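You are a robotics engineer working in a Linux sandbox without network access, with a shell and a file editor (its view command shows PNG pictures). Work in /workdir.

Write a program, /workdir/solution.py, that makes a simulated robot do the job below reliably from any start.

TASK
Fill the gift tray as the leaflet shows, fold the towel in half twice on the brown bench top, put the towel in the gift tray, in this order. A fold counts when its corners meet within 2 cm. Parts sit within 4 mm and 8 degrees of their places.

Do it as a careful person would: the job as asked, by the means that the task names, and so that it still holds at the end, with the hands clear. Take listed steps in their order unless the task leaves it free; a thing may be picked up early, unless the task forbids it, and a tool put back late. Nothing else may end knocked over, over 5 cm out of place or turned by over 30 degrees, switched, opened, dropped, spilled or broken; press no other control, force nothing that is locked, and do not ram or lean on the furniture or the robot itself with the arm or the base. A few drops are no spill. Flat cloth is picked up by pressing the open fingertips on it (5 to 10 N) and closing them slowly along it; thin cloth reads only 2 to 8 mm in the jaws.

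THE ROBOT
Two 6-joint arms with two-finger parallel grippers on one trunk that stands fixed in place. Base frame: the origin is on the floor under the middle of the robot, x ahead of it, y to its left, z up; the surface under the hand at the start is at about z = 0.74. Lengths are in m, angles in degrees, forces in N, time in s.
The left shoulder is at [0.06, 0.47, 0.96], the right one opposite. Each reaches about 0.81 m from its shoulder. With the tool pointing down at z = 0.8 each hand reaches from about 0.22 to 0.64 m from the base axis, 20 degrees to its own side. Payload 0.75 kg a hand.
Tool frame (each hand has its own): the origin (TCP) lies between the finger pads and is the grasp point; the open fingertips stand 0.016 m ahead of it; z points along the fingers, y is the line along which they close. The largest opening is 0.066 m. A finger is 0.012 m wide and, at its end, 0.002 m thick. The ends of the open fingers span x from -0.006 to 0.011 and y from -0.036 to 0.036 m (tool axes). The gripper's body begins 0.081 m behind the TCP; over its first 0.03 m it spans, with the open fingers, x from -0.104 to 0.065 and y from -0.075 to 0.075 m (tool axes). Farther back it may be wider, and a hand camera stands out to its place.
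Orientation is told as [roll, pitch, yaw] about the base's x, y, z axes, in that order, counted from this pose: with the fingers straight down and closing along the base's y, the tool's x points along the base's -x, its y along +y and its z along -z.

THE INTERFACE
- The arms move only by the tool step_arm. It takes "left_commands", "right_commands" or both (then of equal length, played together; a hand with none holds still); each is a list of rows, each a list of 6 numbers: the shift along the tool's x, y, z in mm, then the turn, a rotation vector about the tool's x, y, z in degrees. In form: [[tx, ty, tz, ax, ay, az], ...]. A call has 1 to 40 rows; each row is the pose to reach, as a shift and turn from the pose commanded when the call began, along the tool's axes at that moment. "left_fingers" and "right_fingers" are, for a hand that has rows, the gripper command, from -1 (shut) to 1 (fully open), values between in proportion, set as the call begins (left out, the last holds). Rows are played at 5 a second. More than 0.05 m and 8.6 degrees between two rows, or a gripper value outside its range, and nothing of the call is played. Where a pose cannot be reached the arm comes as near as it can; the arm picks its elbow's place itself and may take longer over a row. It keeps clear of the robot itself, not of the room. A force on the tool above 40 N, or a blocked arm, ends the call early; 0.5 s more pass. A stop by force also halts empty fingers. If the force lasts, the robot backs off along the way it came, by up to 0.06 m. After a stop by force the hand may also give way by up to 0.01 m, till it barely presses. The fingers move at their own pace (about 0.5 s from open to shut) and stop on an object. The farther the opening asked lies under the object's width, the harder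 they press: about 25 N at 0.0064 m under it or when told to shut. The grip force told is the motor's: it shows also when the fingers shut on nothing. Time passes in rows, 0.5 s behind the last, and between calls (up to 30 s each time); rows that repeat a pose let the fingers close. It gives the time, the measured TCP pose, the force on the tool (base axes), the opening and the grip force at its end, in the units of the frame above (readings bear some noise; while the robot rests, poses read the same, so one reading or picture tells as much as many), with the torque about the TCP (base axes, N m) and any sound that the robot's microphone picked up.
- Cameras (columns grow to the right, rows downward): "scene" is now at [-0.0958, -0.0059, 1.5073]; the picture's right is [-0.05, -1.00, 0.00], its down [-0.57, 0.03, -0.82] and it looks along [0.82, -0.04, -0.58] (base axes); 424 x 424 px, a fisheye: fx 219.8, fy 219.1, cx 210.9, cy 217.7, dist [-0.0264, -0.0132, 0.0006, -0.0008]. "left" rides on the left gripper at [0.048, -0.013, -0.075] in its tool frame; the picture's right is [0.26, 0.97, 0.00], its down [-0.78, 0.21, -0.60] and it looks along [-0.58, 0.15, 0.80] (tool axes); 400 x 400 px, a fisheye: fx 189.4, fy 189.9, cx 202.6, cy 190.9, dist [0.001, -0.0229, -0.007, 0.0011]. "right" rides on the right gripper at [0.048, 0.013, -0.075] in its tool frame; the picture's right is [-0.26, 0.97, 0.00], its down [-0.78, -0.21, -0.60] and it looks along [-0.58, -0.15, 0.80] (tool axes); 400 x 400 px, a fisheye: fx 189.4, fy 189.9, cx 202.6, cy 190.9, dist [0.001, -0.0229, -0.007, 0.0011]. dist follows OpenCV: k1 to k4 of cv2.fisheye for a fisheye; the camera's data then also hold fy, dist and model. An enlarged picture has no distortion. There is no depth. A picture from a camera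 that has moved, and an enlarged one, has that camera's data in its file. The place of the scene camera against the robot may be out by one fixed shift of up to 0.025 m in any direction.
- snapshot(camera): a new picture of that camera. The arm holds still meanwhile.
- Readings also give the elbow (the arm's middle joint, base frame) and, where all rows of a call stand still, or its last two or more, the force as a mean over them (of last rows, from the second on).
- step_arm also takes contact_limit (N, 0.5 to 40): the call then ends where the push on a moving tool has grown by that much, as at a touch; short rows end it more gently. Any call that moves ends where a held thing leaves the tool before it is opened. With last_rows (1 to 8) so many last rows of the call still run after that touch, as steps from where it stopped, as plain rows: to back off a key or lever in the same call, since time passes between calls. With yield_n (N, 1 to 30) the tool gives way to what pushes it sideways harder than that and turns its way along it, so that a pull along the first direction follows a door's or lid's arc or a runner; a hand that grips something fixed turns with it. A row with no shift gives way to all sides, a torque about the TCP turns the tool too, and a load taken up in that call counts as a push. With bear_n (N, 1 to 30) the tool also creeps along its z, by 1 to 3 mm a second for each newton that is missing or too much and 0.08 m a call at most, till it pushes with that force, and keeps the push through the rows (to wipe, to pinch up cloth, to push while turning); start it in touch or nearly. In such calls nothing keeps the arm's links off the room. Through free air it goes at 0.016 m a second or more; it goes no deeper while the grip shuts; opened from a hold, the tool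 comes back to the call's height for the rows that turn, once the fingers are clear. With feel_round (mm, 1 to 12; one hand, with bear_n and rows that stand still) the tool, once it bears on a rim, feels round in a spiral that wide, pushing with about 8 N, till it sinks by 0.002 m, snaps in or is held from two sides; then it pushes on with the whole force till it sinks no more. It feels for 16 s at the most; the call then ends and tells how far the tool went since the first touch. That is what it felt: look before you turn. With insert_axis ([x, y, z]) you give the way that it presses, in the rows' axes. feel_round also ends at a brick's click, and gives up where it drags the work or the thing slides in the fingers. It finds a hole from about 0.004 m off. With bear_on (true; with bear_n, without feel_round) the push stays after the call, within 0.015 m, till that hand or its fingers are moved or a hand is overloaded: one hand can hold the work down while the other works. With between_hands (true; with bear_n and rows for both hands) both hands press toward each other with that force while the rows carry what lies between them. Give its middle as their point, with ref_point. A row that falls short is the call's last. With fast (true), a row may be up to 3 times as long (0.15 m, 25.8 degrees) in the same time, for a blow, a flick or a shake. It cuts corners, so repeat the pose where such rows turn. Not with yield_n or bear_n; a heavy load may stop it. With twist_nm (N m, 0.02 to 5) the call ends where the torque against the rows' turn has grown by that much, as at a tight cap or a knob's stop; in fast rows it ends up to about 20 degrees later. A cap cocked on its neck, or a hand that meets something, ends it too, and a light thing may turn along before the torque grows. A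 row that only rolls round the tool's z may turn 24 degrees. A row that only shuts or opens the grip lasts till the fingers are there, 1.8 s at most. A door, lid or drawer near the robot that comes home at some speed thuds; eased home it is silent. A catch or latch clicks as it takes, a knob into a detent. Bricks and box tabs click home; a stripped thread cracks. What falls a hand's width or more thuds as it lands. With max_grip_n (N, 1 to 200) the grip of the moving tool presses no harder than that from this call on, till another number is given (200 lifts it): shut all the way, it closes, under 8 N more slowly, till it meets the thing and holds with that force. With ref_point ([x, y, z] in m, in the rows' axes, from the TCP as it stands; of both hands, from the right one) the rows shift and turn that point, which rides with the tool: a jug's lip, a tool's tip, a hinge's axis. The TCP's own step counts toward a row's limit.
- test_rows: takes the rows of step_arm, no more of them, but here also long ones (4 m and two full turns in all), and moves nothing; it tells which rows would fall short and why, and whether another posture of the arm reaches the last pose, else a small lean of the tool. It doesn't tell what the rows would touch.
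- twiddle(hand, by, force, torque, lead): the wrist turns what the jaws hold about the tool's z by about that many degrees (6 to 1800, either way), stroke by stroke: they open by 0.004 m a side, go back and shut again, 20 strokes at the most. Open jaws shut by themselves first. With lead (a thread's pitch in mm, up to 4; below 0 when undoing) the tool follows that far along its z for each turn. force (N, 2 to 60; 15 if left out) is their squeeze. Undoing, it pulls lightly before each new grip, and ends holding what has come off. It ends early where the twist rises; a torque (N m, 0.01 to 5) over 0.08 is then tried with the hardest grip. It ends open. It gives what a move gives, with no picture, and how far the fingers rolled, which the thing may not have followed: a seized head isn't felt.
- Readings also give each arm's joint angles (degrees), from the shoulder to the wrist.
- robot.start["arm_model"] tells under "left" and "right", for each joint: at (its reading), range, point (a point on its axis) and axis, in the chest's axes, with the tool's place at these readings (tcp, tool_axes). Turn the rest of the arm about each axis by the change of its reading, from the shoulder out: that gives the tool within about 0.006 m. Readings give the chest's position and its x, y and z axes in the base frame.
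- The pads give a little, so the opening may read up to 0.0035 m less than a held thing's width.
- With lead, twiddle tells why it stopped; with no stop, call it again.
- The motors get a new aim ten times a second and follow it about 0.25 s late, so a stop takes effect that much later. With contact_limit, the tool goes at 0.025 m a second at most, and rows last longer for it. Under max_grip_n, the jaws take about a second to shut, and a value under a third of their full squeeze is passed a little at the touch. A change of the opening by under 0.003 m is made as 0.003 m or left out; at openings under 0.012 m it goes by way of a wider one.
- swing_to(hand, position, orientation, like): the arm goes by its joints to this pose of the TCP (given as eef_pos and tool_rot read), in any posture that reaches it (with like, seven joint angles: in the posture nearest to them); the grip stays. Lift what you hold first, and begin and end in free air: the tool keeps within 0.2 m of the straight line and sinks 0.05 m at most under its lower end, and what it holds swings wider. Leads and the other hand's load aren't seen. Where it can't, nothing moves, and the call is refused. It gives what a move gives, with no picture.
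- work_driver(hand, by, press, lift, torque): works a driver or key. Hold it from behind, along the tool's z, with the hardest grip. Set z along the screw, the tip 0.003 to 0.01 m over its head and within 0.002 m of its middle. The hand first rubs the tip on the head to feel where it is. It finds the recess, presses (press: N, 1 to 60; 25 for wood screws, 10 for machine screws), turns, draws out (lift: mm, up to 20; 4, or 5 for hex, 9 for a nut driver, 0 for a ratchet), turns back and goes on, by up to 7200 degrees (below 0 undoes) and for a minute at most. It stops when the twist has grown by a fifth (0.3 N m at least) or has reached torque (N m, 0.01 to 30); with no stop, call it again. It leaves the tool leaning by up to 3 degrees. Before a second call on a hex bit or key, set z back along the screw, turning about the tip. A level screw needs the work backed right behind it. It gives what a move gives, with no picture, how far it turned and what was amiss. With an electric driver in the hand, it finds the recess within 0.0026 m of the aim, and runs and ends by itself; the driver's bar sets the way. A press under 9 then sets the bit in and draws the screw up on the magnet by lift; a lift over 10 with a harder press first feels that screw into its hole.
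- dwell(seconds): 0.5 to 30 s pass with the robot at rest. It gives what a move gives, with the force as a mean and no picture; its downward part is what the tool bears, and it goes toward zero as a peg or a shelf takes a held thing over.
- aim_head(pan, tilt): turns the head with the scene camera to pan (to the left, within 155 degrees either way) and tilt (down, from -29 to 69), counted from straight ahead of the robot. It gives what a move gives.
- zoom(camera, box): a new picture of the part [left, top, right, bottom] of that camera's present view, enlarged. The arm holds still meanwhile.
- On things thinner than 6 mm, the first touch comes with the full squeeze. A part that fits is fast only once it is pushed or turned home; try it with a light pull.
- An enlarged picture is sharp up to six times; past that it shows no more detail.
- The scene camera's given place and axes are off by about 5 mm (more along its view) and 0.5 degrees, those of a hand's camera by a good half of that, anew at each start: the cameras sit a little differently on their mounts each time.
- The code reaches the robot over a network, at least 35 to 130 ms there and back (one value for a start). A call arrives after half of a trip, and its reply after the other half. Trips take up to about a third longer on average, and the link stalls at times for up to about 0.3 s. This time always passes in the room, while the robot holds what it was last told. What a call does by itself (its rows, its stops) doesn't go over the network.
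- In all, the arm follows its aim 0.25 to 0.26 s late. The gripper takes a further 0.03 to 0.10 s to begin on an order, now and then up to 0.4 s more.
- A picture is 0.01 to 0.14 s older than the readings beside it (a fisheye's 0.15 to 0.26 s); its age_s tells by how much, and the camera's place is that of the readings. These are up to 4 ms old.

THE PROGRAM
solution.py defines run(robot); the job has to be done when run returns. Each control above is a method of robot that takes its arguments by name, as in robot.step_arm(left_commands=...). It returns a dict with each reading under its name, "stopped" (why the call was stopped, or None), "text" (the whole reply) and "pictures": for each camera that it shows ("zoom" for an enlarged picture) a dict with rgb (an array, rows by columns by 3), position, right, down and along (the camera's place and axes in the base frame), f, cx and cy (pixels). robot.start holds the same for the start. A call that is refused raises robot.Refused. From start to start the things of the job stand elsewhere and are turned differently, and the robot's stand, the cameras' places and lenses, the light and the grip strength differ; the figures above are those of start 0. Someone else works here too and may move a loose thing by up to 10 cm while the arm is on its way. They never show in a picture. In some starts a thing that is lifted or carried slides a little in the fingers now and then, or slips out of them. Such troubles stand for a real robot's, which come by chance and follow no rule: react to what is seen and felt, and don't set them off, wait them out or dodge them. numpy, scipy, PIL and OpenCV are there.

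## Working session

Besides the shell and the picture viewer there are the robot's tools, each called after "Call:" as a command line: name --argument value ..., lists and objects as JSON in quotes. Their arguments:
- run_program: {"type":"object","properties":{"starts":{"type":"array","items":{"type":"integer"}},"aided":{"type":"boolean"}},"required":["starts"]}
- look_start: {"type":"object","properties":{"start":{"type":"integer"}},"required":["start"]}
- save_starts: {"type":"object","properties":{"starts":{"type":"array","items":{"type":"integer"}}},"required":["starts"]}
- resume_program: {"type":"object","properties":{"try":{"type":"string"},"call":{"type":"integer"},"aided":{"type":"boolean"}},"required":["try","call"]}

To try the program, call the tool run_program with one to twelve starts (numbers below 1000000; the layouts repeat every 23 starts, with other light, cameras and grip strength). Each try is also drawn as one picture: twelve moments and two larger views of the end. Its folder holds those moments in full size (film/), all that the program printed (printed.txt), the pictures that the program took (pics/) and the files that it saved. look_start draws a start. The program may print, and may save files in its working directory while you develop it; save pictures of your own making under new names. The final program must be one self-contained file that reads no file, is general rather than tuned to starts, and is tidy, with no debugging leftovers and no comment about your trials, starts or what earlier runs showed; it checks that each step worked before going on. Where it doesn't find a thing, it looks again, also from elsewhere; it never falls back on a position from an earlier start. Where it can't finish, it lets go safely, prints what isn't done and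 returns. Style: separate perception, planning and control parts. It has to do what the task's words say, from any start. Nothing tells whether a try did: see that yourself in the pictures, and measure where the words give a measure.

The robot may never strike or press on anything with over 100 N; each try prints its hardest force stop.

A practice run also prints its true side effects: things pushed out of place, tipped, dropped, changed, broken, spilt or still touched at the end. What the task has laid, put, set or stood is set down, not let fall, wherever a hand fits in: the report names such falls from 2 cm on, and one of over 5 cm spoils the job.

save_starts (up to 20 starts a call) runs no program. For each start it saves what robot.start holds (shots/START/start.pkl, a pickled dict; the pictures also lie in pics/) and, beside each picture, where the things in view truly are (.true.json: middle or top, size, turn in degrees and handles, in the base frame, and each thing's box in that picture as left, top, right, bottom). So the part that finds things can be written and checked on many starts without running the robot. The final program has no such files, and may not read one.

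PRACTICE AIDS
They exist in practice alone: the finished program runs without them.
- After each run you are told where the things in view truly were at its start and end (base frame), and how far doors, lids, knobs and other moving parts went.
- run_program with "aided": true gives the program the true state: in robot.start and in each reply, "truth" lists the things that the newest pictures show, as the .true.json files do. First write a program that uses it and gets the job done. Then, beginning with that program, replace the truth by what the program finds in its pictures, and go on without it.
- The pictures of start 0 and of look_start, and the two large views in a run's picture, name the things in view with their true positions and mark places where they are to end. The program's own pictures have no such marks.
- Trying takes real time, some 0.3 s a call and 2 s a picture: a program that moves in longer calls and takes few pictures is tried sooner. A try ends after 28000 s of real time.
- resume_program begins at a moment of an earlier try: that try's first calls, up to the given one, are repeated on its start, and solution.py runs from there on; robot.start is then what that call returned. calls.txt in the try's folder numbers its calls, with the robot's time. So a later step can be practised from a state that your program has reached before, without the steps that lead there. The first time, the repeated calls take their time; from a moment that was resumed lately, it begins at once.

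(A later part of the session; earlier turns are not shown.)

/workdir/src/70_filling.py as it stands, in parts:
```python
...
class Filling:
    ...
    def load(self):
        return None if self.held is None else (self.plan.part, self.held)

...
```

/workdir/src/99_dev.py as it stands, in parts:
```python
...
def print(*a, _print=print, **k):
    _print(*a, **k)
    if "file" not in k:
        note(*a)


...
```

```bash
cd /workdir && cat src/30_perception.py
```

```text
# ======================================================================================
# Perception: pictures, colours and model fitting
# ======================================================================================

BENCH_COLOUR = np.array([1.22, 1.0, 0.78], np.float32)
BENCH_SPOTS = np.array(list(itertools.product(np.arange(0.30, 0.74, 0.01),
                                              np.arange(-0.48, 0.53, 0.01), [BENCH_Z])))

# colour: (hue, its full and its vanishing tolerance, where its saturation begins and is full)
HUES = {"red": (0, 10, 17, 0.30, 0.45), "yellow": (42, 13, 20, 0.46, 0.58),
        "green": (125, 30, 50, 0.15, 0.30), "purple": (270, 14, 22, 0.25, 0.40),
        "orange": (34, 14, 20, 0.52, 0.68), "pink": (312, 20, 28, 0.10, 0.22),
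        "blue": (193, 22, 40, 0.12, 0.30), "brown": (28, 12, 20, 0.14, 0.22),
        "cream": (45, 12, 20, 0.18, 0.30)}


def sample(image, points):
    points = np.asarray(points, np.float32)
    return cv2.remap(image, points[..., 0], points[..., 1], cv2.INTER_LINEAR,
                     borderMode=cv2.BORDER_CONSTANT)


def running_mean(profiles, offset):
    """The mean over a short stretch that lies `offset` steps further along each profile."""
    size = abs(offset) + 3
    kernel = np.zeros((1, 2 * size + 1), np.float32)
    kernel[0, size + offset - 2:size + offset + 3] = 0.2
    return cv2.filter2D(profiles, -1, kernel, borderType=cv2.BORDER_REPLICATE)


def disc(radius):
    return cv2.getStructuringElement(cv2.MORPH_ELLIPSE, (2 * int(radius) + 1,) * 2)


def reported_pose(picture):
    axes = np.array([picture["right"], picture["down"], picture["along"]], float).T
    return frame(picture["position"], Rotation.from_matrix(axes).as_matrix())


class View:
    """A picture with its lens and the believed pose of its camera. The bench has brightness 1."""

    def __init__(self, picture, pose, balance=None):
        self.pose, self.reported = pose, reported_pose(picture)
        self.focal = np.array([picture["f"], picture.get("fy", picture["f"])], float)
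        self.centre = np.array([picture["cx"], picture["cy"]], float)
        self.lens = np.array(picture["dist"]) if picture.get("model") == "fisheye" else None
        raw = cv2.GaussianBlur(np.asarray(picture["rgb"], np.float32), (0, 0), 0.7)
        self.size = np.array(raw.shape[1::-1])
        self.open = np.ones(raw.shape[:2], np.float32)
        if self.lens is not None:
            rows, columns = np.indices(raw.shape[:2])
            self.open[np.hypot(columns - self.centre[0], rows - self.centre[1])
                      > 0.96 * self.focal[0]] = 0.0
        self.balance = self._bench_colour(raw, balance)
        self.rgb = raw * (BENCH_COLOUR / self.balance)
        self.light = cv2.GaussianBlur((np.asarray(picture["rgb"], np.float32)
                                       * (BENCH_COLOUR / self.balance)) ** 2.2, (0, 0), 0.7)
        self._colours = {}

    def _bench_colour(self, raw, known):
        at = self.project(BENCH_SPOTS)[None]
        seen = sample(raw, at)[0][sample(self.open, at)[0] > 0.99]
        r, g, b = (seen + 1.0).T
        seen = seen[(g > 35) & (r > 0.98 * g) & (r < 1.45 * g) & (b > 0.62 * g) & (b < 0.93 * g)]
        if len(seen) > (10 if known is None else 150):
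            measured = np.median(seen, axis=0)
            return measured if known is None else known * measured[1] / known[1]
        return BENCH_COLOUR * float(np.median(raw)) if known is None else known

    @property
    def eye(self):
        return self.pose[:3, 3]

    def pixels(self, local):
        """Pixels of points given in the camera's frame; those behind it land far outside."""
        flat, depth = local[..., :2], local[..., 2:]
        if self.lens is None:
            return self.centre + self.focal * flat / np.maximum(depth, 1e-4)
        radius = np.maximum(np.linalg.norm(flat, axis=-1, keepdims=True), 1e-9)
        angle = np.arctan2(radius, depth)
        bend = 1.0 + np.polyval([*self.lens[::-1], 0.0], np.minimum(angle, 1.2) ** 2)
        return self.centre + self.focal * flat / radius * angle * bend

    def project(self, points):
        return self.pixels(apply(inverse(self.pose), points))

    def rays(self, pixels):
        flat = (np.asarray(pixels, float) - self.centre) / self.focal
        if self.lens is None:
            local = np.concatenate([flat, np.ones_like(flat[..., :1])], -1)
        else:
            bent = angle = np.maximum(np.linalg.norm(flat, axis=-1, keepdims=True), 1e-9)
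            for _ in range(6):
                angle = bent / (1.0 + np.polyval([*self.lens[::-1], 0.0], angle ** 2))
            local = np.concatenate([flat / bent * np.sin(angle), np.cos(angle)], -1)
        return unit(local) @ self.pose[:3, :3].T

    def on_level(self, pixels, z):
        """Where the pixels' rays meet the level plane at height z."""
        rays = self.rays(pixels)
        return self.eye + rays * (z - self.eye[2]) / np.minimum(rays[..., 2:], -1e-3)

    def colour(self, name):
        """For each pixel, from 0 to 1, how well it has the named colour."""
        if name not in self._colours:
            hue, saturation, value = cv2.split(cv2.cvtColor(self.rgb, cv2.COLOR_RGB2HSV))
            if name == "white":
                match = ramp(saturation, 0.27, 0.17) * ramp(value, 0.45, 0.7)
            elif name == "paper":
                match = ramp(saturation, 0.27, 0.17) * ramp(value, 1.5, 2.0)
            elif name == "black":
                match = ramp(value, 0.80, 0.55) * ramp(value * saturation, 0.22, 0.12)
            else:
                middle, near, far, faint, full = HUES[name]
                match = (ramp(np.abs(wrap(hue - middle, 360.0)), far, near)
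                         * ramp(saturation, faint, full) * ramp(value, 0.15, 0.3))
            self._colours[name] = match.astype(np.float32)
        return self._colours[name]

    def cover(self, pieces, margin=0):
        """The mask of convex pieces, given as points in the base frame."""
        mask = np.zeros(self.open.shape, np.uint8)
        for piece in pieces:
            local = apply(inverse(self.pose), piece)
            if self.lens is not None and len(piece) < 20:
                local = np.vstack([local, *((a + b) / 2 for a, b in
                                            itertools.combinations(local, 2))])
            local = local[unit(local)[:, 2] > 0.1]
            if len(local) > 2:
                cv2.fillConvexPoly(mask, cv2.convexHull(np.int32(self.pixels(local) * 4)), 1,
                                   shift=2)
        return (cv2.dilate(mask, disc(margin)) if margin >= 1 else mask) > 0

    def without(self, pieces, angle):
        """This view with the pieces masked out, by a margin of `angle` radians."""
        other = copy.copy(self)
        other.open = self.open * ~self.cover(pieces, angle * self.focal[0])
        return other


@dataclass
class Fit:
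    """A model's pose as fitted to pictures."""
    pose: np.ndarray
    values: np.ndarray
    information: np.ndarray
    matched: int
    expected: int

    @property
    def support(self):
        return self.matched / max(self.expected, 1)


def placed(model, pose):
    return [apply(pose, piece) for piece in model.pieces]


def search_pose(view, model, place, spread, seed=0):
    """Coarse alignment by colour: the values for `place` whose patches agree best."""
    rng = np.random.default_rng(seed)
    to_camera = inverse(view.pose)
    middle = np.zeros(len(spread))
    patches = model.patches(apply(inverse(place(middle)), view.eye))
    maps = {name: cv2.GaussianBlur((view.colour(name) - 0.4) * view.open, (0, 0), 1.2)
            for name, _, _ in patches}
    scatter = np.eye(len(spread))
    for count in (400, 200, 120, 120):
        trials = np.vstack([middle, middle + rng.normal(size=(count, len(spread))) @ scatter])
        poses = np.array([to_camera @ place(trial * spread) for trial in trials])
        score = -0.004 * np.sum(trials ** 2, axis=1)
        total = sum(np.abs(weights).sum() for _, _, weights in patches)
        for name, points, weights in patches:
            local = points @ poses[:, :3, :3].transpose(0, 2, 1) + poses[:, None, :3, 3]
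            score = score + 4 * sample(maps[name], view.pixels(local)) @ weights / total
        best = trials[np.argsort(-score)[:max(12, count // 14)]]
        middle = best[0]
        scatter = np.linalg.cholesky(np.cov(best.T) + 0.003 * np.eye(len(spread))).T
    return middle * spread


def match_edges(view, model, pose, reach):
    """Looks across each modelled edge for the real one, up to `reach` pixels away.

    Returns the matched model points, the pixels found, the normals, and how many were in sight.
    """
    edges = model.edges(apply(inverse(pose), view.eye))
    at, ahead, inside = (view.project(apply(pose, edges.points + 1e-4 * step))
                         for step in (0.0, edges.along, edges.inward))
    normal = unit((ahead - at)[:, ::-1] * [-1.0, 1.0])
    normal *= np.sign(np.sum(normal * (inside - at), axis=1))[:, None]
    seen = sample(view.open, at[None])[0] > 0.99 if len(at) else np.zeros(0, bool)
    if not seen.any():
        return edges.points[seen], at[seen], normal[seen], 0
    edges, at, normal = edges.subset(seen), at[seen], normal[seen]
    steps = np.arange(-reach - 4.0, reach + 4.01, 0.5)
    lines = at[:, None] + steps[:, None] * normal[:, None]
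    strength = cv2.GaussianBlur(model.contrast(view, lines, edges.kind).astype(np.float32),
                                (7, 1), 1.2)
    before, here, after = strength[:, :-2], strength[:, 1:-1], strength[:, 2:]
    peak = (here >= before) & (here > after) & (here > 0.02) & (np.abs(steps[1:-1]) <= reach)
    peak &= sample(view.open, lines[:, 1:-1]) > 0.99
    merit = np.sqrt(np.maximum(here, 0.0)) * peak * np.exp(-0.6 * (steps[1:-1] / reach) ** 2)
    found = peak.any(1)
    rows, best = np.flatnonzero(found), np.argmax(merit, axis=1)[found]
    a, b, c = before[rows, best], here[rows, best], after[rows, best]
    offset = steps[best + 1] + 0.25 * (a - c) / np.minimum(a - 2 * b + c, -1e-9)
    return edges.points[found], at[found] + offset[:, None] * normal[found], normal[found], len(at)


def fit_pose(views, model, place, spread, start=None, reaches=(8, 5, 3, 2.5)):
    """Fits the values of `place` (a function that gives a pose) to the model's edges.

    The values are expected near 0, within `spread`. `reaches` are pixels of a hand's fisheye.
    """
    spread = np.asarray(spread, float)
    values = np.zeros(len(spread)) if start is None else np.array(start, float)
    scales = [min(2.0, np.sqrt(view.focal[0] / 190.0)) for view in views]
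    information, errors, expected = np.zeros((len(spread),) * 2), np.zeros(0), 0
    for reach in reaches:
        matches = [match_edges(view, model, place(values), reach * scale)
                   for view, scale in zip(views, scales)]
        expected = sum(match[3] for match in matches)

        def misses(trial):
            pose = place(trial)
            return np.concatenate([
                np.sum((view.project(apply(pose, points)) - pixels) * normals, axis=1) / scale
                for view, scale, (points, pixels, normals, _) in zip(views, scales, matches)])

        errors = misses(values)
        slopes = np.array([(misses(values + step) - errors) / 1e-3
                           for step in np.diag(spread) * 1e-3]).T
        change = np.zeros(len(spread))
        for softness in (reach / 2, reach / 3, reach / 4, reach / 5, reach / 5):
            weights = 1.0 / (1.0 + ((errors + slopes @ change) / softness) ** 2) / (1 + softness) ** 2
            information = slopes.T @ (slopes * weights[:, None])
            change = -np.linalg.solve(information + np.eye(len(spread)),
                                      slopes.T @ (weights * errors) + values / spread)
        values = values + change * spread
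        errors = errors + slopes @ change
    return Fit(place(values), values, information / np.outer(spread, spread),
               int(np.sum(np.abs(errors) < 0.9)), expected)


def colour_share(view, part, pose):
    """How much the view has the part's colour where its body would show at this pose."""
    body, *cap = placed(part, pose)
    cover = view.cover([body]) & ~view.cover(cap) & (view.open > 0)
    return float(view.colour(part.colour)[cover].mean()) if cover.sum() > 20 else 0.0


def blobs(view, colour):
    """The patches of a colour as (area, middle pixel), largest first."""
    mask = np.uint8(view.colour(colour) * view.open > 0.5)
    mask = cv2.morphologyEx(cv2.morphologyEx(mask, cv2.MORPH_CLOSE, disc(1)),
                            cv2.MORPH_OPEN, disc(1 + view.focal[0] // 500))
    _, _, stats, middles = cv2.connectedComponentsWithStats(mask)
    return sorted(zip(stats[1:, cv2.CC_STAT_AREA], middles[1:]), key=lambda blob: -blob[0])


def standing_at(pose):
    """A `place` that slides and turns a pose on the bench."""
    return lambda v: nudged(pose, [v[0], v[1], 0.0, 0.0, 0.0, v[2]])


def swaying(pose, eye):
    """A `place` that moves a pose as an error of the camera at `eye` would."""
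    relative = shifted(pose, -eye)
    return lambda v: frame(eye + v[:3], rotation(v[3:])) @ relative


def spot_bench_edge(view):
    """The x from which on the bench top is in sight: floor and stand are darker."""
    xs = np.arange(0.15, 0.34, 0.004)
    grid = np.array([[(x, y, BENCH_Z) for y in np.arange(-0.4, 0.4, 0.02)] for x in xs])
    brightness = np.median(sample(view.rgb[..., 0], view.project(grid)), axis=1)
    return float(xs[np.argmax(np.gradient(brightness))])


def spot_tray(view, yaws):
    """The tray's rough pose from its colours, turned about as one of `yaws`; or None."""
    patches = blobs(view, "red")
    if not patches:
        return None
    middle = view.on_level(patches[0][1], BENCH_Z + 0.02) * [1.0, 1.0, 0.0] + BENCH_Z * UP
    best = None
    for yaw in yaws:
        place = standing_at(frame(middle - 0.02 * heading(yaw), about_z(yaw)))
        spread = np.array([0.025, 0.025, 0.3])
        fit = fit_pose([view], TRAY, place, spread, search_pose(view, TRAY, place, spread), (4, 3))
        if best is None or fit.matched > best.matched:
            best = fit
    return best.pose


def sight_tray(views, guess, shift, turn):
    """Fits the tray freely, for a camera that may be off by `shift` and `turn`; or None."""
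    place = swaying(guess, views[0].eye)
    spread = np.repeat([shift, turn], 3)
    fit = fit_pose(views, TRAY, place, spread, reaches=(6, 4, 3, 2.5, 2.5))
    for seed in range(4):
        if fit.support > 0.82:
            break
        other = fit_pose(views, TRAY, place, spread,
                         search_pose(views[0], TRAY, place, spread, seed), (10, 8, 6, 4, 3, 2.5, 2.5))
        fit = max(fit, other, key=lambda each: each.matched)
    return fit if fit.support > 0.66 and fit.matched > 50 else None


def spot_leaflet(view):
    """The pose of the leaflet's sheet, or None."""
    spread = np.array([0.05, 0.08, 0.12])
    fits = []
    for y in np.arange(-0.45, 0.2, 0.15):
        place = standing_at(frame([0.72, y, BENCH_Z], about_y(LEAFLET.LEAN)))
        fits.append(fit_pose([view], LEAFLET, place, spread,
                             search_pose(view, LEAFLET, place, spread), (6, 4, 3)))
    best = max(fits, key=lambda fit: fit.matched)
    return best.pose if best.support > 0.4 else None


def column_scores(view, part, spots):
    """How much the view looks as if the part stood at each spot, whatever its turn."""
    ahead = unit((spots - view.eye) * [1.0, 1.0, 0.0])
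    axes = np.stack([ahead, np.cross(UP, ahead), np.broadcast_to(UP, ahead.shape)], 1)
    heights = np.linspace(0.08, 0.95, 5) * part.height
    core, beyond = 0.5 * part.half.min(), part.radius + 0.006
    inside = [(0.0, side * core, z) for z in heights for side in (-1, 1)]
    outside = [(0.0, side * beyond, z) for z in heights[::2] for side in (-1, 1)]
    outside += [(beyond, 0.0, part.height), (-beyond, 0.0, 0.0)] * 2
    colour = view.colour(part.colour) * view.open
    scores = np.zeros(len(spots))
    for at in range(0, len(spots), 20000):
        some = slice(at, at + 20000)
        seen = sample(colour, view.project(spots[some, None] + np.array(inside + outside)
                                           @ axes[some]))
        scores[some] = seen[:, :len(inside)].mean(1) - seen[:, len(inside):].mean(1)
    return scores


def fit_standing(view, part, guess, turns=(0.0,)):
    """Fits a part that stands on the bench near `guess`, trying these turns."""
    spread = [0.01, 0.01, 1e-6 if part.round else 0.5]
    fits = [fit_pose([view], part, standing_at(guess), spread, [0.0, 0.0, turn], (5, 4, 3, 2.5, 2.5))
            for turn in (turns[:1] if part.round else turns)]
    return max(fits, key=lambda fit: fit.support)


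def spot_standing(view, part, spots):
    """The best fit of a part standing at one of the spots, or None."""
    scores = column_scores(view, part, spots)
    best = None
    for _ in range(3):
        top = np.argmax(scores)
        if scores[top] < 0.3 or best is not None and best.support > 0.7:
            break
        fit = fit_standing(view, part, frame(spots[top]), np.radians(np.arange(-75, 90, 30)))
        if best is None or fit.support > best.support:
            best = fit
        scores[np.linalg.norm(spots - spots[top], axis=1) < 0.02] = 0.0
    return best if best is not None and best.support > 0.4 and best.matched > 20 else None
```

```bash
cd /workdir && cat src/60_control.py; cat src/99_dev.py | head -90
```

```text
# ======================================================================================
# Control: soft arms with friction
# ======================================================================================

class Setback(Exception):
    """A step did not work out."""


class Slip(Setback):
    """What a hand held has left it."""


class Defeat(Exception):
    """The job cannot be finished."""


def read_pose(readings, hand):
    turn = Rotation.from_euler("xyz", readings[f"{hand}_tool_rot"], degrees=True)
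    return frame(readings[f"{hand}_eef_pos"], turn.as_matrix() @ TOOL_DOWN)


class Arms:
    """Moves the arms. Their commands run ahead by what gravity and friction will take back."""

    SLACK = np.radians([0.12, 0.72, 0.33, 0.14, 0.18, 0.12])
    MOST_BIAS = np.radians([0.4, 0.8, 0.7, 0.7, 0.7, 0.7])
    CALL_ROWS, LONGEST_STEP, WIDEST_TURN = 40, 0.047, np.radians(8.2)

    def __init__(self, robot, calibration):
        self.robot, self.calibration = robot, calibration
        self.readings = robot.start
        self.lead, self.bias = ({hand: np.zeros(6) for hand in HANDS} for _ in range(2))
        self.command = {hand: self.joints(hand) - self.sag(hand, self.joints(hand)) for hand in HANDS}
        self.drag = 0.0

    def joints(self, hand):
        return CHAINS[hand].backward(read_pose(self.readings, hand))

    def tool(self, hand):
        return self.calibration.tool(hand, self.joints(hand))

    def opening(self, hand):
        return self.readings[f"{hand}_width"]

    def push(self, hand):
        """The upward force on the tool; the joints' friction shows in it too."""
        return self.readings[f"{hand}_force"][2]

    @staticmethod
    def sag(hand, joints):
        """How far the arm's own weight bends each joint."""
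        chain = CHAINS[hand]
        elbow, wrist, tool = chain.links(joints)
        levers = (np.diff([chain.shoulder, elbow, wrist, apply(tool, [0.0, 0.0, -0.1])], axis=0)
                  @ heading(chain.sign * joints[0]))
        return np.radians([0.0, levers @ [2.4, 1.55, 0.8], levers @ [0.0, 1.75, 1.0], 0.0,
                           0.8 * levers[2], 0.0])

    def _learn(self, hand):
        """Splits how far the command leads an arm at rest into friction and a lasting bias."""
        joints = self.joints(hand)
        ahead = self.command[hand] + self.sag(hand, joints) - joints
        self.lead[hand] = np.clip(ahead - self.bias[hand], -self.SLACK, self.SLACK)
        self.bias[hand] = np.clip(ahead - self.lead[hand], -self.MOST_BIAS, self.MOST_BIAS)

    def _aims(self, hand, path):
        aims, before = [], self.joints(hand)
        for joints in path:
            self.lead[hand] = np.clip(self.lead[hand] + 8 * (joints - before), -self.SLACK, self.SLACK)
            self.bias[hand] *= np.exp(-np.abs(joints - before).max() / 0.4)
            aims.append(joints - self.sag(hand, joints) + self.lead[hand] + self.bias[hand])
            before = joints
        return aims

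    def swing(self, hand, pose):
        """Swings an arm to a pose in free air. From then on its command is known exactly."""
        joints = self.calibration.joints(hand, pose)
        aim = joints - self.sag(hand, joints)
        tool = CHAINS[hand].forward(aim)
        turn = Rotation.from_matrix(tool[:3, :3] @ TOOL_DOWN).as_euler("xyz", degrees=True)
        try:
            self.readings = self.robot.swing_to(hand=hand, position=tool[:3, 3].tolist(),
                                                orientation=turn.tolist(),
                                                like=list(self.readings[f"{hand}_joint angles"]))
        except self.robot.Refused:
            return
        self.command[hand] = self.joints(hand) if self.readings["stopped"] else aim
        self._learn(hand)

    def _in_short_steps(self, aims):
        """The aims of each hand, with more put between where a step is too long."""
        ways = {hand: np.array([self.command[hand], *aims[hand]]) for hand in aims}
        steps = np.array([[difference(b, a) for a, b in itertools.pairwise(
            map(CHAINS[hand].forward, way))] for hand, way in ways.items()])
        counts = np.ceil(np.maximum(np.linalg.norm(steps[..., :3], axis=2) / self.LONGEST_STEP,
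                                    np.linalg.norm(steps[..., 3:], axis=2) / self.WIDEST_TURN)
                         .max(0) + 1e-9).astype(int)
        return {hand: [a + (b - a) * share / count
                       for (a, b), count in zip(itertools.pairwise(way), counts)
                       for share in range(1, count + 1)] for hand, way in ways.items()}

    def _play(self, aims, openings, **options):
        aims = self._in_short_steps(aims)
        for hand, opening in openings.items():
            options[f"{hand}_fingers"] = float(np.clip(2 * opening / FULL_OPENING - 1, -1, 1))
        for at in range(0, len(next(iter(aims.values()))), self.CALL_ROWS):
            for hand, way in aims.items():
                origin = inverse(CHAINS[hand].forward(self.command[hand]))
                rows = [origin @ CHAINS[hand].forward(aim) for aim in way[at:at + self.CALL_ROWS]]
                options[f"{hand}_commands"] = [
                    np.r_[1000 * row[:3, 3], np.degrees(rotation_vector(row[:3, :3]))].tolist()
                    for row in rows]
            try:
                self.readings = self.robot.step_arm(**options)
            except self.robot.Refused as refusal:
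                raise Setback(f"a move was refused: {refusal}") from None
            trouble = self.readings["stopped"] or (
                "did not get there" if "out of reach" in self.readings["text"] else None)
            for hand, way in aims.items():
                self.command[hand] = (self.joints(hand) if trouble or "bear_n" in options
                                      else way[:at + self.CALL_ROWS][-1])
            if trouble:
                raise (Slip if "left the tool" in trouble else Setback)(f"the arm {trouble}")

    def follow(self, paths, openings=None, touching=False, **options):
        """Takes each hand along its rows of joint angles, at the same time, and lets it settle."""
        swift = any(np.abs(path[-1] - [self.joints(hand), *path][-4:][0]).max() > 0.05
                    for hand, path in paths.items())
        length = max(map(len, paths.values())) + (3 if swift else 1)
        self._play({hand: self._aims(hand, [*path, *path[-1:] * (length - len(path))])
                    for hand, path in paths.items()}, openings or {}, **options)
        if not touching:
            for hand in paths:
                self._learn(hand)

    def trace(self, paths, openings=None, touching=False, **options):
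        """Takes each hand along its rows of tool poses, at the same time."""
        self.follow({hand: [self.calibration.joints(hand, pose) for pose in path]
                     for hand, path in paths.items()}, openings, touching, **options)

    def press(self, hand, opening, force, pose=None, **options):
        """Bears down on what lies under the tool and sets its opening; it may slide to a pose.

        The command then lies beyond the tool by an unknown way, so the rows are plain steps.
        """
        rows = [] if pose is None else [self.calibration.joints(hand, each)
                                        for each in pose_line(self.tool(hand), pose, 0.005)]
        rows = rows or [self.command[hand]]
        self._play({hand: rows + rows[-1:] * max(4, 7 - len(rows))}, {hand: opening}, bear_n=force,
                   insert_axis=(self.tool(hand)[:3, :3].T @ -UP).tolist(), **options)

    def line(self, hand, pose, step=ROW_STEP, touching=False):
        self.trace({hand: pose_line(self.tool(hand), pose, step)}, touching=touching)

    def miss(self, hand, pose):
        """How far the tool is from a pose, a turn counting by its effect 5 cm away."""
        return float(np.linalg.norm(difference(pose, self.tool(hand)) * np.repeat([1.0, 0.05], 3)))

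    def sink(self, hand, pose, heights, tolerance=0.0):
        """Lowers the tool toward a pose by slow steps, till it is within `tolerance` of above it.

        Steps that keep going down turn few joints back, so friction spoils them least.
        """
        self.drag = 0.0
        for height in heights:
            goal = shifted(pose, height * UP)
            self.line(hand, goal, max(0.002, 0.2 * self.miss(hand, goal)))
            self.drag = max(self.drag, self.push(hand))
            note("  sink", height, 1000 * difference(self.tool(hand), goal))
            if np.linalg.norm((goal - self.tool(hand))[:2, 3]) < tolerance:
                break

    def feel_down(self, hand, pose, heights):
        """Goes on from `sink` by short steps till something bears the tool; returns its height."""
        for height in heights:
            self.line(hand, shifted(pose, height * UP), 0.003, touching=True)
            reached = (self.tool(hand) - pose)[2, 3]
            note("  feel", height, 1000 * difference(self.tool(hand), pose), self.push(hand), self.drag)
            if self.push(hand) > self.drag + 4.5 or reached > height + 0.006:
                break
        return reached

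    def settle(self):
        """Lets the arms come to rest; a picture shows them as they were a moment before."""
        self.readings = self.robot.dwell(seconds=0.5)

    def grip(self, openings, rows=3, **options):
        """Sets the openings of the hands while the arms stand still."""
        self._play({hand: [self.command[hand]] * rows for hand in openings}, openings, **options)


# ---- development only ----
import pickle, traceback, time, zlib
np.set_printoptions(precision=1, suppress=True, linewidth=170)
DEV = {"log": [], "t": 0.0, "truth": {}}


def note(*a):
    print("[%d %.0fs]" % (len(DEV["log"]) - 1, DEV["t"]), *[round(float(x), 4) if isinstance(x, (float, np.floating)) else x for x in a], file=DEV.setdefault("file", None) or DEV.__setitem__("file", open("notes.txt", "w")) or DEV["file"], flush=True)


def print(*a, _print=print, **k):
    _print(*a, **k)
    if "file" not in k:
        note(*a)


def true_of(thing):
    t = DEV["truth"].get(getattr(thing, "name", "gift tray"))
    if t is None:
        return None
    return frame(np.array(t["centre"]) - thing.middle, about_z(np.radians(t["yaw"]))), t.get("tilt")


def check(thing, pose):
    t = true_of(thing)
    if t:
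        note("   truth-est", getattr(thing, "name", "tray"), (apply(t[0], thing.middle) - apply(pose, thing.middle)) * 1000,
             "" if getattr(thing, "round", False) else round(np.degrees(wrap(yaw_of(t[0]) - yaw_of(pose), np.pi)), 1), "tilt", t[1])


def check_seat(part):
    t, tr = true_of(part), true_of(TRAY)
    if t and tr:
        d = inverse(tr[0] @ TRAY.seat(part)) @ t[0]
        note("   true in seat", part.name, d[:3, 3] * 1000, "" if part.round else round(np.degrees(wrap(yaw_of(d), np.pi)), 1), "tilt", t[1])


def check_towel():
    t = DEV["truth"].get("towel")
    if t:
        note("   towel", (np.array(t["own_corners"]) * 1000 - [0, 0, 740]).round().astype(int).tolist())


def check_folds():
    t = DEV["truth"].get("towel")
    if t:
        c = np.array(t["own_corners"])[:, :2] * 1000
        note("   GAPS 14 23 | 12 34 13 24", [round(np.linalg.norm(c[a] - c[b])) for a, b in ((0, 3), (1, 2), (0, 1), (2, 3), (0, 2), (1, 3))], "open", t.get("lies_open"), "top", t.get("top_z"))


def stat(f, tag, yaw):
    f.eyes.close_up("scene", f.eyes.around(TRAY, 0.05) if tag in ("land3", "end") else box_corners((0.24, -0.15, 0.74), (0.66, 0.3, 0.8)))
    t = DEV["truth"].get("towel")
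    if t:
        c = np.array(t["own_corners"]) - [0, 0, BENCH_Z]
        if "order" not in DEV and tag in ("land1", "square", "packet"):
            local = c @ about_z(yaw)
            if tag == "packet":
                DEV["order"] = list(np.argsort(c[:, 2])[[3, 0, 1, 2]])
            else:
                left, right = np.argsort(-local[:, 1]).reshape(2, 2)
                left, right = left[np.argsort(c[left, 2])], right[np.argsort(c[right, 2])]
                DEV["order"] = [left[0], right[0], right[1], left[1]]
        c = c[DEV.get("order", [0, 1, 2, 3])]
        mm = lambda v: (np.asarray(v) @ about_z(yaw) * 1000).round().astype(int).tolist()
        o = c[1] * [1, 1, 0]
        note("STAT", tag, round(np.degrees(yaw)), "c2", (c[1] * 1000).round().astype(int).tolist(), "c1", mm(c[0] - o), "c3", mm(c[2] - o), "c4", mm(c[3] - o), "tips", [mm(f.hands.tips(h) - o - BENCH_Z * UP) for h in HANDS if f.hands.tips(h)[2] < 0.95], [f.arms.opening(h) for h in HANDS],
             "gaps", [round(1000 * np.linalg.norm((c[a] - c[b])[:2])) for a, b in ((0, 3), (1, 2), (0, 1), (2, 3), (0, 2), (1, 3))])


def check_all(place):
    for k, v in place.calibration.errors.items():
        note("calib", k, np.r_[np.degrees(v[:6]), v[6:12] * 1000, np.degrees(v[12:])] if len(v) > 6 else v * 1000)
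    for thing, pose in place.room.poses.items():
        if thing is not LEAFLET:
            check(thing, pose)


class Logged:
    def __init__(self, robot):
        self.robot, self.start, self.Refused = robot, robot.start, robot.Refused
        self.keep("start", {}, robot.start)

    def keep(self, name, kw, r):
        DEV["t"] = r.get("time_s", DEV["t"])
        for t in r.get("truth") or []:
            if "centre" in t:
                DEV["truth"][t["name"]] = t
```

```bash
cd /workdir && cat > /tmp/h2.py <<'E'
import pickle,numpy as np
np.set_printoptions(precision=2,suppress=True,linewidth=200)
res=pickle.load(open('/tmp/h1.pkl','rb'))
print(len(res))
# colour share of the unslid pose per part
import collections
by=collections.defaultdict(list)
for r in res:
    c=np.array(r['cands']); by[r['part']].append((c[0,2],c[0,3],r['run'],r['i']))
for p,l in by.items():
    a=np.array([x[:2] for x in l]); print(p,len(l),'support pct',np.percentile(a[:,0],[0,2,10,50,100]),'colour',np.percentile(a[:,1],[0,2,10,50,100]))
for r in res:
    if (r['run'],r['i']) in {('095_start78',177),('095_start88',199),('100_start122',157),('095_start89',53),('100_start121',113)} or (r['run'] in('100_start135','100_start129') and (abs(r['tilt']-r['ttilt'])>3.5 or r['ttilt']>4 or r['old'] is None or np.abs(r['err']-r['old']).max()>2)):
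        c=np.array(r['cands']); c[:,0]*=1000; c[:,1]=np.degrees(c[:,1])
        k=np.argsort(-(c[:,2]+c[:,3]))[:3]
        print(r['run'],r['i'],r['part'][:8],r['measured'],r['err'],r['old'],r['ttilt'],'\n   first',c[0],'best',c[k].round(2).tolist())
E
python3 /tmp/h2.py
```

```text
991
shampoo bar box 187 support pct [0.41 0.63 0.72 0.91 1.  ] colour [0.39 0.46 0.7  0.87 0.98]
conditioner bottle 159 support pct [0.58 0.63 0.72 0.84 0.97] colour [0.66 0.77 0.83 0.94 0.98]
hair mask jar 146 support pct [0.76 0.8  0.88 0.96 1.  ] colour [0.49 0.72 0.85 0.94 1.  ]
hair tie box 158 support pct [0.53 0.64 0.7  0.89 1.  ] colour [0.11 0.25 0.43 0.72 0.95]
hair oil bottle 162 support pct [0.28 0.48 0.74 0.87 0.99] colour [0.87 0.9  0.94 0.96 0.99]
hair mist bottle 179 support pct [0.31 0.57 0.7  0.86 1.  ] colour [0.32 0.43 0.5  0.66 0.91]
095_start78 177 hair mis True [-10.32  -0.61   3.52] [-1.4  0.9 -0.1] 0 
   first [ 0.03 -0.    0.63  0.71] best [[4.74, -25.24, 0.74, 0.88], [5.44, -21.55, 0.57, 0.88], [-2.21, -7.82, 0.64, 0.8]]
095_start88 199 hair mis False [-11.71  -9.44   0.3 ] [ 3.1 -1.   0.2] 1 
   first [0.22 0.   0.4  0.55] best [[2.74, -20.97, 0.4, 0.76], [8.04, -20.53, 0.35, 0.74], [1.02, -10.34, 0.35, 0.64]]
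095_start89 53 hair tie False [-2.1  -0.42 11.22] [-0.7  0.4  1.9] 1 
   first [ 2.22 -0.    0.76  0.91] best [[12.27, -0.0, 0.84, 0.94], [9.69, -0.0, 0.81, 0.94], [2.78, -0.0, 0.78, 0.92]]
100_start121 113 hair tie False [-5.05 -0.77  6.74] [-1.8  0.5 -1.3] 1 
   first [-1.18  0.    0.76  0.92] best [[7.32, -0.0, 0.79, 0.95], [6.12, -0.0, 0.77, 0.96], [-1.18, 0.0, 0.76, 0.92]]
100_start122 157 shampoo  False [-1.35 12.06  0.69] [-3.7  3.1  3.9] 1 
   first [-2.44 -0.    0.42  0.83] best [[2.61, -18.61, 0.94, 0.93], [3.49, -12.38, 0.92, 0.94], [3.59, -6.23, 0.92, 0.94]]
100_start129 175 hair oil True [-1.79  0.72 -1.89] None 8 
   first [-2.45  0.    0.28  0.98] best [[-0.53, 6.34, 0.93, 0.95], [-0.63, 6.18, 0.91, 0.95], [3.93, 5.65, 0.77, 0.95]]
100_start129 178 hair oil False [-2.5   1.22 -1.5 ] [-1.9  0.5 -4.4] 8 
   first [0.14 0.   0.85 0.88] best [[0.14, 0.0, 0.85, 0.88], [3.74, 0.0, 0.76, 0.88], [2.64, 0.0, 0.73, 0.88]]
100_start129 187 hair oil True [-2.29  1.67 -1.25] [-1.9  0.8 -4.2] 8 
   first [ 0.01 -0.    0.87  0.94] best [[0.06, -0.0, 0.87, 0.94], [0.01, -0.0, 0.87, 0.94], [1.32, -0.0, 0.71, 0.94]]
100_start129 191 hair oil True [-2.57  1.27 -1.07] [-2.2  0.4 -4. ] 7 
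   first [-0.09  0.    0.9   0.97] best [[-0.04, 0.0, 0.91, 0.97], [-0.09, 0.0, 0.9, 0.97], [0.01, 0.0, 0.9, 0.97]]
100_start129 198 hair oil True [-2.06 -0.23 -2.28] [-2.3  0.1 -6. ] 14 
   first [-1.94  0.    0.41  0.99] best [[-0.59, 6.05, 0.88, 0.96], [-0.8, 5.43, 0.85, 0.97], [0.66, 6.0, 0.66, 0.96]]
100_start129 205 hair oil False [-2.3   0.13 -1.84] [-2.2 -0.8 -6.8] 26 
   first [-2.64  0.    0.47  0.99] best [[0.84, 10.9, 0.92, 0.96], [0.69, 10.21, 0.9, 0.96], [4.66, 9.35, 0.73, 0.97]]
100_start129 215 hair oil True [-1.7   2.02 -0.66] [-0.8  3.6 -6.7] 21 
   first [ 0.2  -0.    0.33  0.89] best [[3.27, -2.69, 0.97, 0.94], [3.21, -2.95, 0.96, 0.94], [5.99, -3.11, 0.78, 0.96]]
100_start135 196 hair mis False [ 0.42  3.28 -0.54] [  0.5   3.  -26.8] 1 
   first [ 1.74 -0.    0.76  0.45] best [[28.2, -0.0, 0.85, 0.63], [27.5, -0.0, 0.84, 0.63], [2.35, -0.0, 0.77, 0.45]]
100_start135 199 hair mis True [ 1.34  2.52 -0.08] [  1.6   2.3 -26.4] 0 
   first [0.43 0.   0.69 0.58] best [[1.03, -2.77, 0.74, 0.6], [4.92, -18.27, 0.53, 0.79], [3.21, -11.91, 0.6, 0.71]]
100_start135 203 hair mis True [2.08 2.47 0.04] [  2.4   2.3 -26.2] 0 
   first [0.48 0.   0.6  0.54] best [[4.9, -18.14, 0.51, 0.76], [3.02, -11.18, 0.58, 0.67], [0.88, -2.17, 0.65, 0.56]]
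100_start135 209 hair mis True [ 0.86  1.91 -0.27] [  1.1   1.8 -26.6] 1 
   first [0.08 0.   0.68 0.54] best [[2.71, -10.83, 0.6, 0.67], [0.15, 0.0, 0.68, 0.54], [0.08, 0.0, 0.68, 0.54]]
100_start135 214 hair mis False [ 2.29  2.14 -1.64] [  2.1   2.2 -26.5] 2 
   first [-1.54  0.    0.74  0.59] best [[-1.54, 0.0, 0.74, 0.59], [5.95, 0.0, 0.67, 0.57], [3.72, 0.0, 0.65, 0.58]]
100_start135 224 hair mis True [-0.03  1.54 -1.92] [ -0.3   0.9 -26.8] 3 
   first [-0.14  0.    0.78  0.63] best [[-0.14, 0.0, 0.78, 0.63], [4.52, -0.0, 0.78, 0.61], [3.41, -0.0, 0.76, 0.62]]
100_start135 231 hair mis False [0.15 2.63 8.64] [  0.3   1.3 -13.5] 7 
   first [-0.21  0.    0.88  0.52] best [[-0.21, 0.0, 0.88, 0.52], [4.77, 0.0, 0.82, 0.5], [4.08, 0.0, 0.81, 0.5]]
100_start135 240 hair mis True [0.05 3.12 7.95] [ -0.5   1.8 -16.7] 8 
   first [-0.32  0.    0.82  0.56] best [[-0.32, 0.0, 0.82, 0.56], [3.55, -0.0, 0.74, 0.54], [3.88, -0.0, 0.72, 0.54]]
100_start135 247 hair mis False [0.77 4.28 4.65] [ -0.    1.2 -15.1] 12 
   first [6.36 0.   0.67 0.49] best [[-1.33, 6.3, 0.88, 0.55], [-2.22, 7.38, 0.87, 0.56], [1.98, 5.64, 0.87, 0.54]]
100_start135 258 hair mis True [0.78 4.26 4.95] [ -0.4   1.  -16.9] 13 
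   first [-0.1  -0.    0.83  0.59] best [[-0.1, -0.0, 0.83, 0.59], [0.84, -0.0, 0.82, 0.59], [2.05, -0.0, 0.81, 0.58]]
100_start135 265 hair mis False [0.58 4.29 1.9 ] [ -1.9  -4.9 -13.3] 21 
   first [0.06 0.   0.42 0.66] best [[-3.33, 9.94, 0.86, 0.62], [-1.91, -13.6, 0.65, 0.8], [0.54, -18.27, 0.59, 0.84]]
100_start135 276 hair mis True [0.6  3.9  1.06] [-2.3 -5.5 -0.6] 23 
   first [-0.42 -0.    0.8   0.65] best [[-0.28, -0.0, 0.8, 0.65], [-0.42, -0.0, 0.8, 0.65], [2.17, -0.0, 0.8, 0.65]]
```

```bash
cd /workdir && sed -n 1,260p src/20_models.py; diff <(sed -n '/def held_pose/,/def is_seated/p' src_bak_ctx14a/65_looking.py) /dev/null
```

```text
# ======================================================================================
# Models: the robot and the things of the job
# ======================================================================================

HANDS = ("left", "right")
SIDE = {"left": 1.0, "right": -1.0}
FULL_OPENING = 0.066


class Chain:
    """Kinematics of one arm: waist, shoulder, elbow and a spherical wrist (radians)."""

    UPPER, FORE, HAND = 0.3059, 0.3, 0.1997
    UPPER_RISE = np.arctan2(0.3, 0.06)
    MOUNT = np.array([[0.0, 0.0, 1.0], [0.0, 1.0, 0.0], [-1.0, 0.0, 0.0]])
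    LIMITS = np.radians([[-170, 170], [-100, 67], [22, 160], [-120, 120], [10, 122], [-168, 168]])

    def __init__(self, hand):
        self.sign = -SIDE[hand]
        self.shoulder = np.array([0.06, 0.47 * SIDE[hand], 0.96])

    def links(self, q):
        """Elbow, wrist and tool pose at these joint angles."""
        waist = about_z(self.sign * q[0])
        elbow = self.shoulder + self.UPPER * (waist @ about_y(q[1] - self.UPPER_RISE))[:, 0]
        axes = waist @ about_y(q[1] + q[2] - np.pi / 2)
        wrist = elbow + self.FORE * axes[:, 0]
        axes = axes @ about_x(self.sign * q[3]) @ about_y(q[4]) @ about_x(self.sign * q[5])
        return elbow, wrist, frame(wrist + self.HAND * axes[:, 0], axes @ self.MOUNT)

    def forward(self, q):
        return self.links(q)[2]

    def backward(self, pose):
        """Joint angles for a tool pose; the arm stretches toward one that is too far."""
        wrist = pose[:3, 3] - self.HAND * pose[:3, 2] - self.shoulder
        span = np.clip(np.linalg.norm(wrist), 0.05, self.UPPER + self.FORE - 1e-6)
        azimuth, rise = bearing(wrist), np.arctan2(wrist[2], np.hypot(wrist[0], wrist[1]))
        excess = self.UPPER ** 2 - self.FORE ** 2
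        upper = rise + np.arccos(min(1.0, (span ** 2 + excess) / (2 * self.UPPER * span)))
        fore = rise - np.arccos(min(1.0, (span ** 2 - excess) / (2 * self.FORE * span)))
        turn = (about_z(azimuth) @ about_y(-fore)).T @ pose[:3, :3] @ self.MOUNT.T
        return np.array([self.sign * azimuth, self.UPPER_RISE - upper,
                         np.pi / 2 - self.UPPER_RISE + upper - fore,
                         self.sign * np.arctan2(turn[1, 0], -turn[2, 0]),
                         np.arccos(np.clip(turn[0, 0], -1.0, 1.0)),
                         self.sign * np.arctan2(turn[0, 1], turn[0, 2])])

    def margin(self, q):
        """How far the joints stay from their limits; below 0 the posture is out of reach."""
        return float(min((q - self.LIMITS[:, 0]).min(), (self.LIMITS[:, 1] - q).min()))

    def limited(self, q):
        return np.clip(q, self.LIMITS[:, 0] + 0.05, self.LIMITS[:, 1] - 0.05)


CHAINS = {hand: Chain(hand) for hand in HANDS}

# One finger as (tool x, distance outward from the jaw's face, tool z) in mm: blade and root.
FINGER = [np.array(piece) / 1000 for piece in (
    [(10, 0, 16), (-4, 0, 18), (10, 3, 16), (-4, 3, 18), (-27, 5, -55), (-27, 12, -55),
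     (20, 4, -42), (22, 27, -42), (0, 28, -55)],
    [(26, 5, -44), (28, 31, -42), (26, 5, -60), (28, 33, -60), (-27, 5, -55), (-27, 30, -55),
     (-14, 3, -74), (-14, 34, -74), (14, 3, -74), (14, 34, -74)])]


# The gripper's rail, its bracket and its camera.
BODY = [box_corners([-0.040, -0.077, -0.125], [0.040, 0.077, -0.078]),
        box_corners([-0.106, -0.030, -0.160], [-0.040, 0.030, -0.081]),
        box_corners([0.035, -0.030, -0.110], [0.065, 0.030, -0.070])]
WRIST_RADIUS = 0.045


def finger_pieces(opening):
    """Convex pieces of both fingers in the tool frame."""
    return [(piece + [0.0, opening / 2, 0.0]) * [1.0, side, 1.0]
            for side in (-1.0, 1.0) for piece in FINGER]


def scattered(piece, spacing):
    """Points about `spacing` apart that fill a convex piece, its corners among them."""
    points = np.vstack([piece, *(between(a, b, 1 + int(np.linalg.norm(a - b) / spacing))
                                 for a, b in itertools.combinations(piece, 2))])
    return points[np.unique(np.round(points / spacing), axis=0, return_index=True)[1]]


@functools.cache
def gripper_points(opening):
    """Points on the gripper in the tool frame."""
    return np.vstack([*(scattered(piece, 0.007) for piece in finger_pieces(opening)),
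                      *(scattered(piece, 0.013) for piece in BODY)])


HAND_BODY = np.vstack([scattered(piece, 0.022) for piece in BODY + finger_pieces(0.04)[1::2]])
FINGER_ENDS = np.vstack([scattered(piece, 0.015) for piece in finger_pieces(0.04)[::2]])


def forearm_points(hand, joints):
    """Points along the middle of an arm from its elbow to its gripper."""
    elbow, wrist, tool = CHAINS[hand].links(joints)
    return np.vstack([between(elbow, wrist, 6), between(wrist, apply(tool, [0.0, 0.0, -0.12]), 3)])


def arm_pieces(hand, joints, opening):
    """Convex pieces that together cover an arm, in the base frame."""
    chain = CHAINS[hand]
    elbow, wrist, tool = chain.links(joints)
    knob = WRIST_RADIUS * np.vstack([np.eye(3), -np.eye(3)])
    spine = [chain.shoulder - 0.2 * UP, chain.shoulder, elbow, wrist, apply(tool, [0.0, 0.0, -0.13])]
    return [apply(tool, piece) for piece in finger_pieces(opening) + BODY] + [
        np.vstack([a + knob, b + knob]) for a, b in itertools.pairwise(spine)]


@dataclass
class Edges:
    """Points on a model's edges, each with its direction and the side that it bounds."""
    points: np.ndarray
    along: np.ndarray
    inward: np.ndarray
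    kind: np.ndarray

    def subset(self, keep):
        return Edges(self.points[keep], self.along[keep], self.inward[keep], self.kind[keep])


class Part:
    """A part of the gift set. Its frame lies in the middle of its foot, z along its height."""

    OUTLINE, CREASE = range(2)

    def __init__(self, name, colour, pocket, grips, *, profile=None, size=None):
        self.name, self.colour, self.pocket, self.grips = name, colour, pocket, grips
        self.round = profile is not None
        if self.round:
            self.profile = [np.array(piece) / 1000 for piece in profile]
            self.pieces = [np.vstack([radius * circle(40) + z * UP for z, radius in piece])
                           for piece in self.profile]
        else:
            self.pieces = [box_corners([-size[0] / 2, -size[1] / 2, 0.0],
                                       [size[0] / 2, size[1] / 2, size[2]])]
        self.cloud = np.vstack(self.pieces)
        self.half = self.cloud[:, :2].max(0)
        self.height = self.cloud[:, 2].max()
        self.radius = np.linalg.norm(self.cloud[:, :2], axis=1).max()
        self.middle = UP * self.height / 2
        self.bounds = box_corners(self.cloud.min(0), self.cloud.max(0))

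    def edges(self, eye, spacing=0.002):
        """The outline as seen from `eye` (in the part's frame)."""
        view = unit(self.middle - eye)
        across = unit(np.cross(view, UP if abs(view[2]) < 0.9 else [1.0, 0.0, 0.0]))
        plane = np.array([across, np.cross(view, across)])

        def flat(points):
            depth = np.maximum((points - eye) @ view, 1e-3)
            return ((points - eye) @ plane.T / depth[:, None]).astype(np.float32)

        hulls = [piece[cv2.convexHull(flat(piece), returnPoints=False)[:, 0]]
                 for piece in self.pieces]
        found = []
        for hull in hulls:
            sides = np.roll(hull, -1, axis=0) - hull
            ends = np.cumsum(np.linalg.norm(sides, axis=1))
            marks = np.arange(spacing / 2, ends[-1], spacing)
            index = np.searchsorted(ends, marks)
            along = unit(sides[index])
            points = hull[index] + sides[index] - along * (ends[index] - marks)[:, None]
            inward = unit(np.cross(along, points - eye))
            inward *= np.sign(np.sum(inward * (hull.mean(0) - points), axis=1))[:, None]
            keep = np.ones(len(points), bool)
            for other in hulls:
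                if other is not hull:
                    keep &= ~inside_convex(flat(other), flat(points - 0.001 * inward))
            found.append((points[keep], along[keep], inward[keep],
                          np.full(keep.sum(), self.OUTLINE)))
        return Edges(*map(np.concatenate, zip(*found)))

    def patches(self, eye):
        """Points that should show a colour (weight above 0) or not (below 0)."""
        edges = self.edges(eye, 0.005)
        depth = 0.4 * self.half.min()
        points = np.vstack([edges.points + edges.inward * step * depth for step in (0.7, 1.8, -1)])
        return [(self.colour, points, np.repeat([0.6, 0.6, -0.8], len(edges.points)))]

    def contrast(self, view, lines, kind, trust=0.0):
        """How much each step along the search lines (outside to inside) looks like the edge.

        With `trust`, edges count a little even where the colour is not the part's.
        """
        light = sample(view.light, lines)
        change = np.gradient(light, axis=1) / (0.15 + light.mean(1, keepdims=True))
        own = sample(view.colour(self.colour), lines)
        inner, outer = (running_mean(own, offset) for offset in (5, -5))
        outer *= kind[:, None] == self.OUTLINE
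        return np.linalg.norm(change, axis=2) * np.maximum(inner, trust) * (1.0 - 0.8 * outer)

    def distance(self, points):
        """Distance of points (in the part's frame) from its surface, below 0 inside."""
        if self.round:
            radial = np.hypot(points[..., 0], points[..., 1])
            return np.min([slab_distance(np.stack(
                [radial - np.interp(points[..., 2], *piece.T), piece[0, 0] - points[..., 2],
                 points[..., 2] - piece[-1, 0]], -1)) for piece in self.profile], axis=0)
        return slab_distance(np.abs(points - self.middle) - [*self.half, self.height / 2])


# In the leaflet's order, each with its pocket's place along the tray's row and the heights at
# which it can be gripped. Profiles are (z, radius) in mm.
PARTS = (
    Part("shampoo bar box", "green", -0.0654, (0.056, 0.065), size=(0.054, 0.025, 0.070)),
    Part("hair mask jar", "white", -0.1217, (0.049,),
         profile=[[(0, 23.5), (2, 25), (48, 25), (50, 23.5)]]),
    Part("hair tie box", "purple", 0.0290, (0.064, 0.075), size=(0.042, 0.020, 0.080)),
    Part("hair oil bottle", "orange", -0.0177, (0.055, 0.086),
         profile=[[(0, 14.5), (2, 16), (62, 16), (71, 9)], [(71, 10.5), (90, 10.5), (91, 9.5)]]),
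    Part("hair mist bottle", "black", 0.0748, (0.072, 0.092),
         profile=[[(0, 11), (2, 12), (70, 12), (97, 11.5), (98, 10.5)]]),
    Part("conditioner bottle", "pink", 0.1267, (0.077, 0.111),
         profile=[[(0, 18.5), (2, 20), (86, 20), (96, 11)], [(96, 13), (117, 13), (118, 12)]]),
)


class NearPart:
    """A part seen from close by: it mirrors what is round it, and a box shows its creases."""

    def __init__(self, part):
        self.part, self.patches = part, part.patches
        self.contrast = functools.partial(part.contrast, trust=0.4)

    def edges(self, eye):
        part = self.part
        found = [dataclasses.astuple(part.edges(eye))]
        for axis, end in itertools.product((0, 1, 2), (-1, 1)) if not part.round else ():
            size, offset = np.r_[part.half, part.height / 2], eye - part.middle
            first, second = np.roll(np.eye(3), -axis, axis=0)[1:]
            for side in (-1, 1):
                if min(end * offset @ first - size @ first, side * offset @ second - size @ second) > 0.008:
                    middle = part.middle + (end * first + side * second) * size
                    way = np.eye(3)[axis]
                    points = between(middle - way * size, middle + way * size, int(size[axis] / 0.0015))
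                    found.append((points, *(np.broadcast_to(v, points.shape) for v in (way, -end * first)),
                                  np.full(len(points), part.CREASE)))
        return Edges(*map(np.concatenate, zip(*found)))


class UpperPart:
    """What stands out of the tray of a part in its pocket."""

    def __init__(self, part):
        self.part, self.contrast = part, functools.partial(part.contrast, trust=0.4)

    def edges(self, eye):
        edges = self.part.edges(eye)
        return edges.subset(edges.points[:, 2] > 0.038)


class Leaflet(Part):
    """The leaflet's front sheet, which leans back on the far side of the bench."""
1,21d0
<     def held_pose(self, view, hand, part, expected, measured):
<         """The pose of a held part in the tool's frame, or None.
< 
<         An `expected` pose that was `measured` stands unless the part has clearly slid.
<         """
<         tool, model = view.pose @ inverse(self.calibration.mount(hand)), NearPart(part)
<         spread = np.array([0.002, 0.0015, 0.0015, 0.012, 0.012, 1e-6 if part.round else 0.04, 0.0])
<         spread = spread * (0.2 if measured else 1.0) + [0, 0, 0, 0, 0, 0, 0.005]
< 
<         def place(v):
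<             return shifted(tool @ frame(v[:3], rotation(v[3:6])) @ expected, -v[6] * UP)
< 
<         fits = [fit_pose([view], model, place, spread, [0, 0, 0, 0, 0, 0, slide], (5, 4, 3, 2.5, 2.5))
<                 for slide in (0.0, 0.005, 0.01, 0.016, 0.022, 0.028)[:4 if measured else 6]]
<         best = max(fits, key=lambda fit: fit.support - 8 * abs(fit.values[6]))
<         if measured and abs(best.values[6]) < 0.0015:
<             best.pose = tool @ expected
<         note("held", part.name, [(f.matched, f.expected) for f in fits], 1000 * best.values)
<         return inverse(tool) @ best.pose if best.support > 0.35 and best.matched > 20 else None
< 
<     def is_seated(self, view, part):
```

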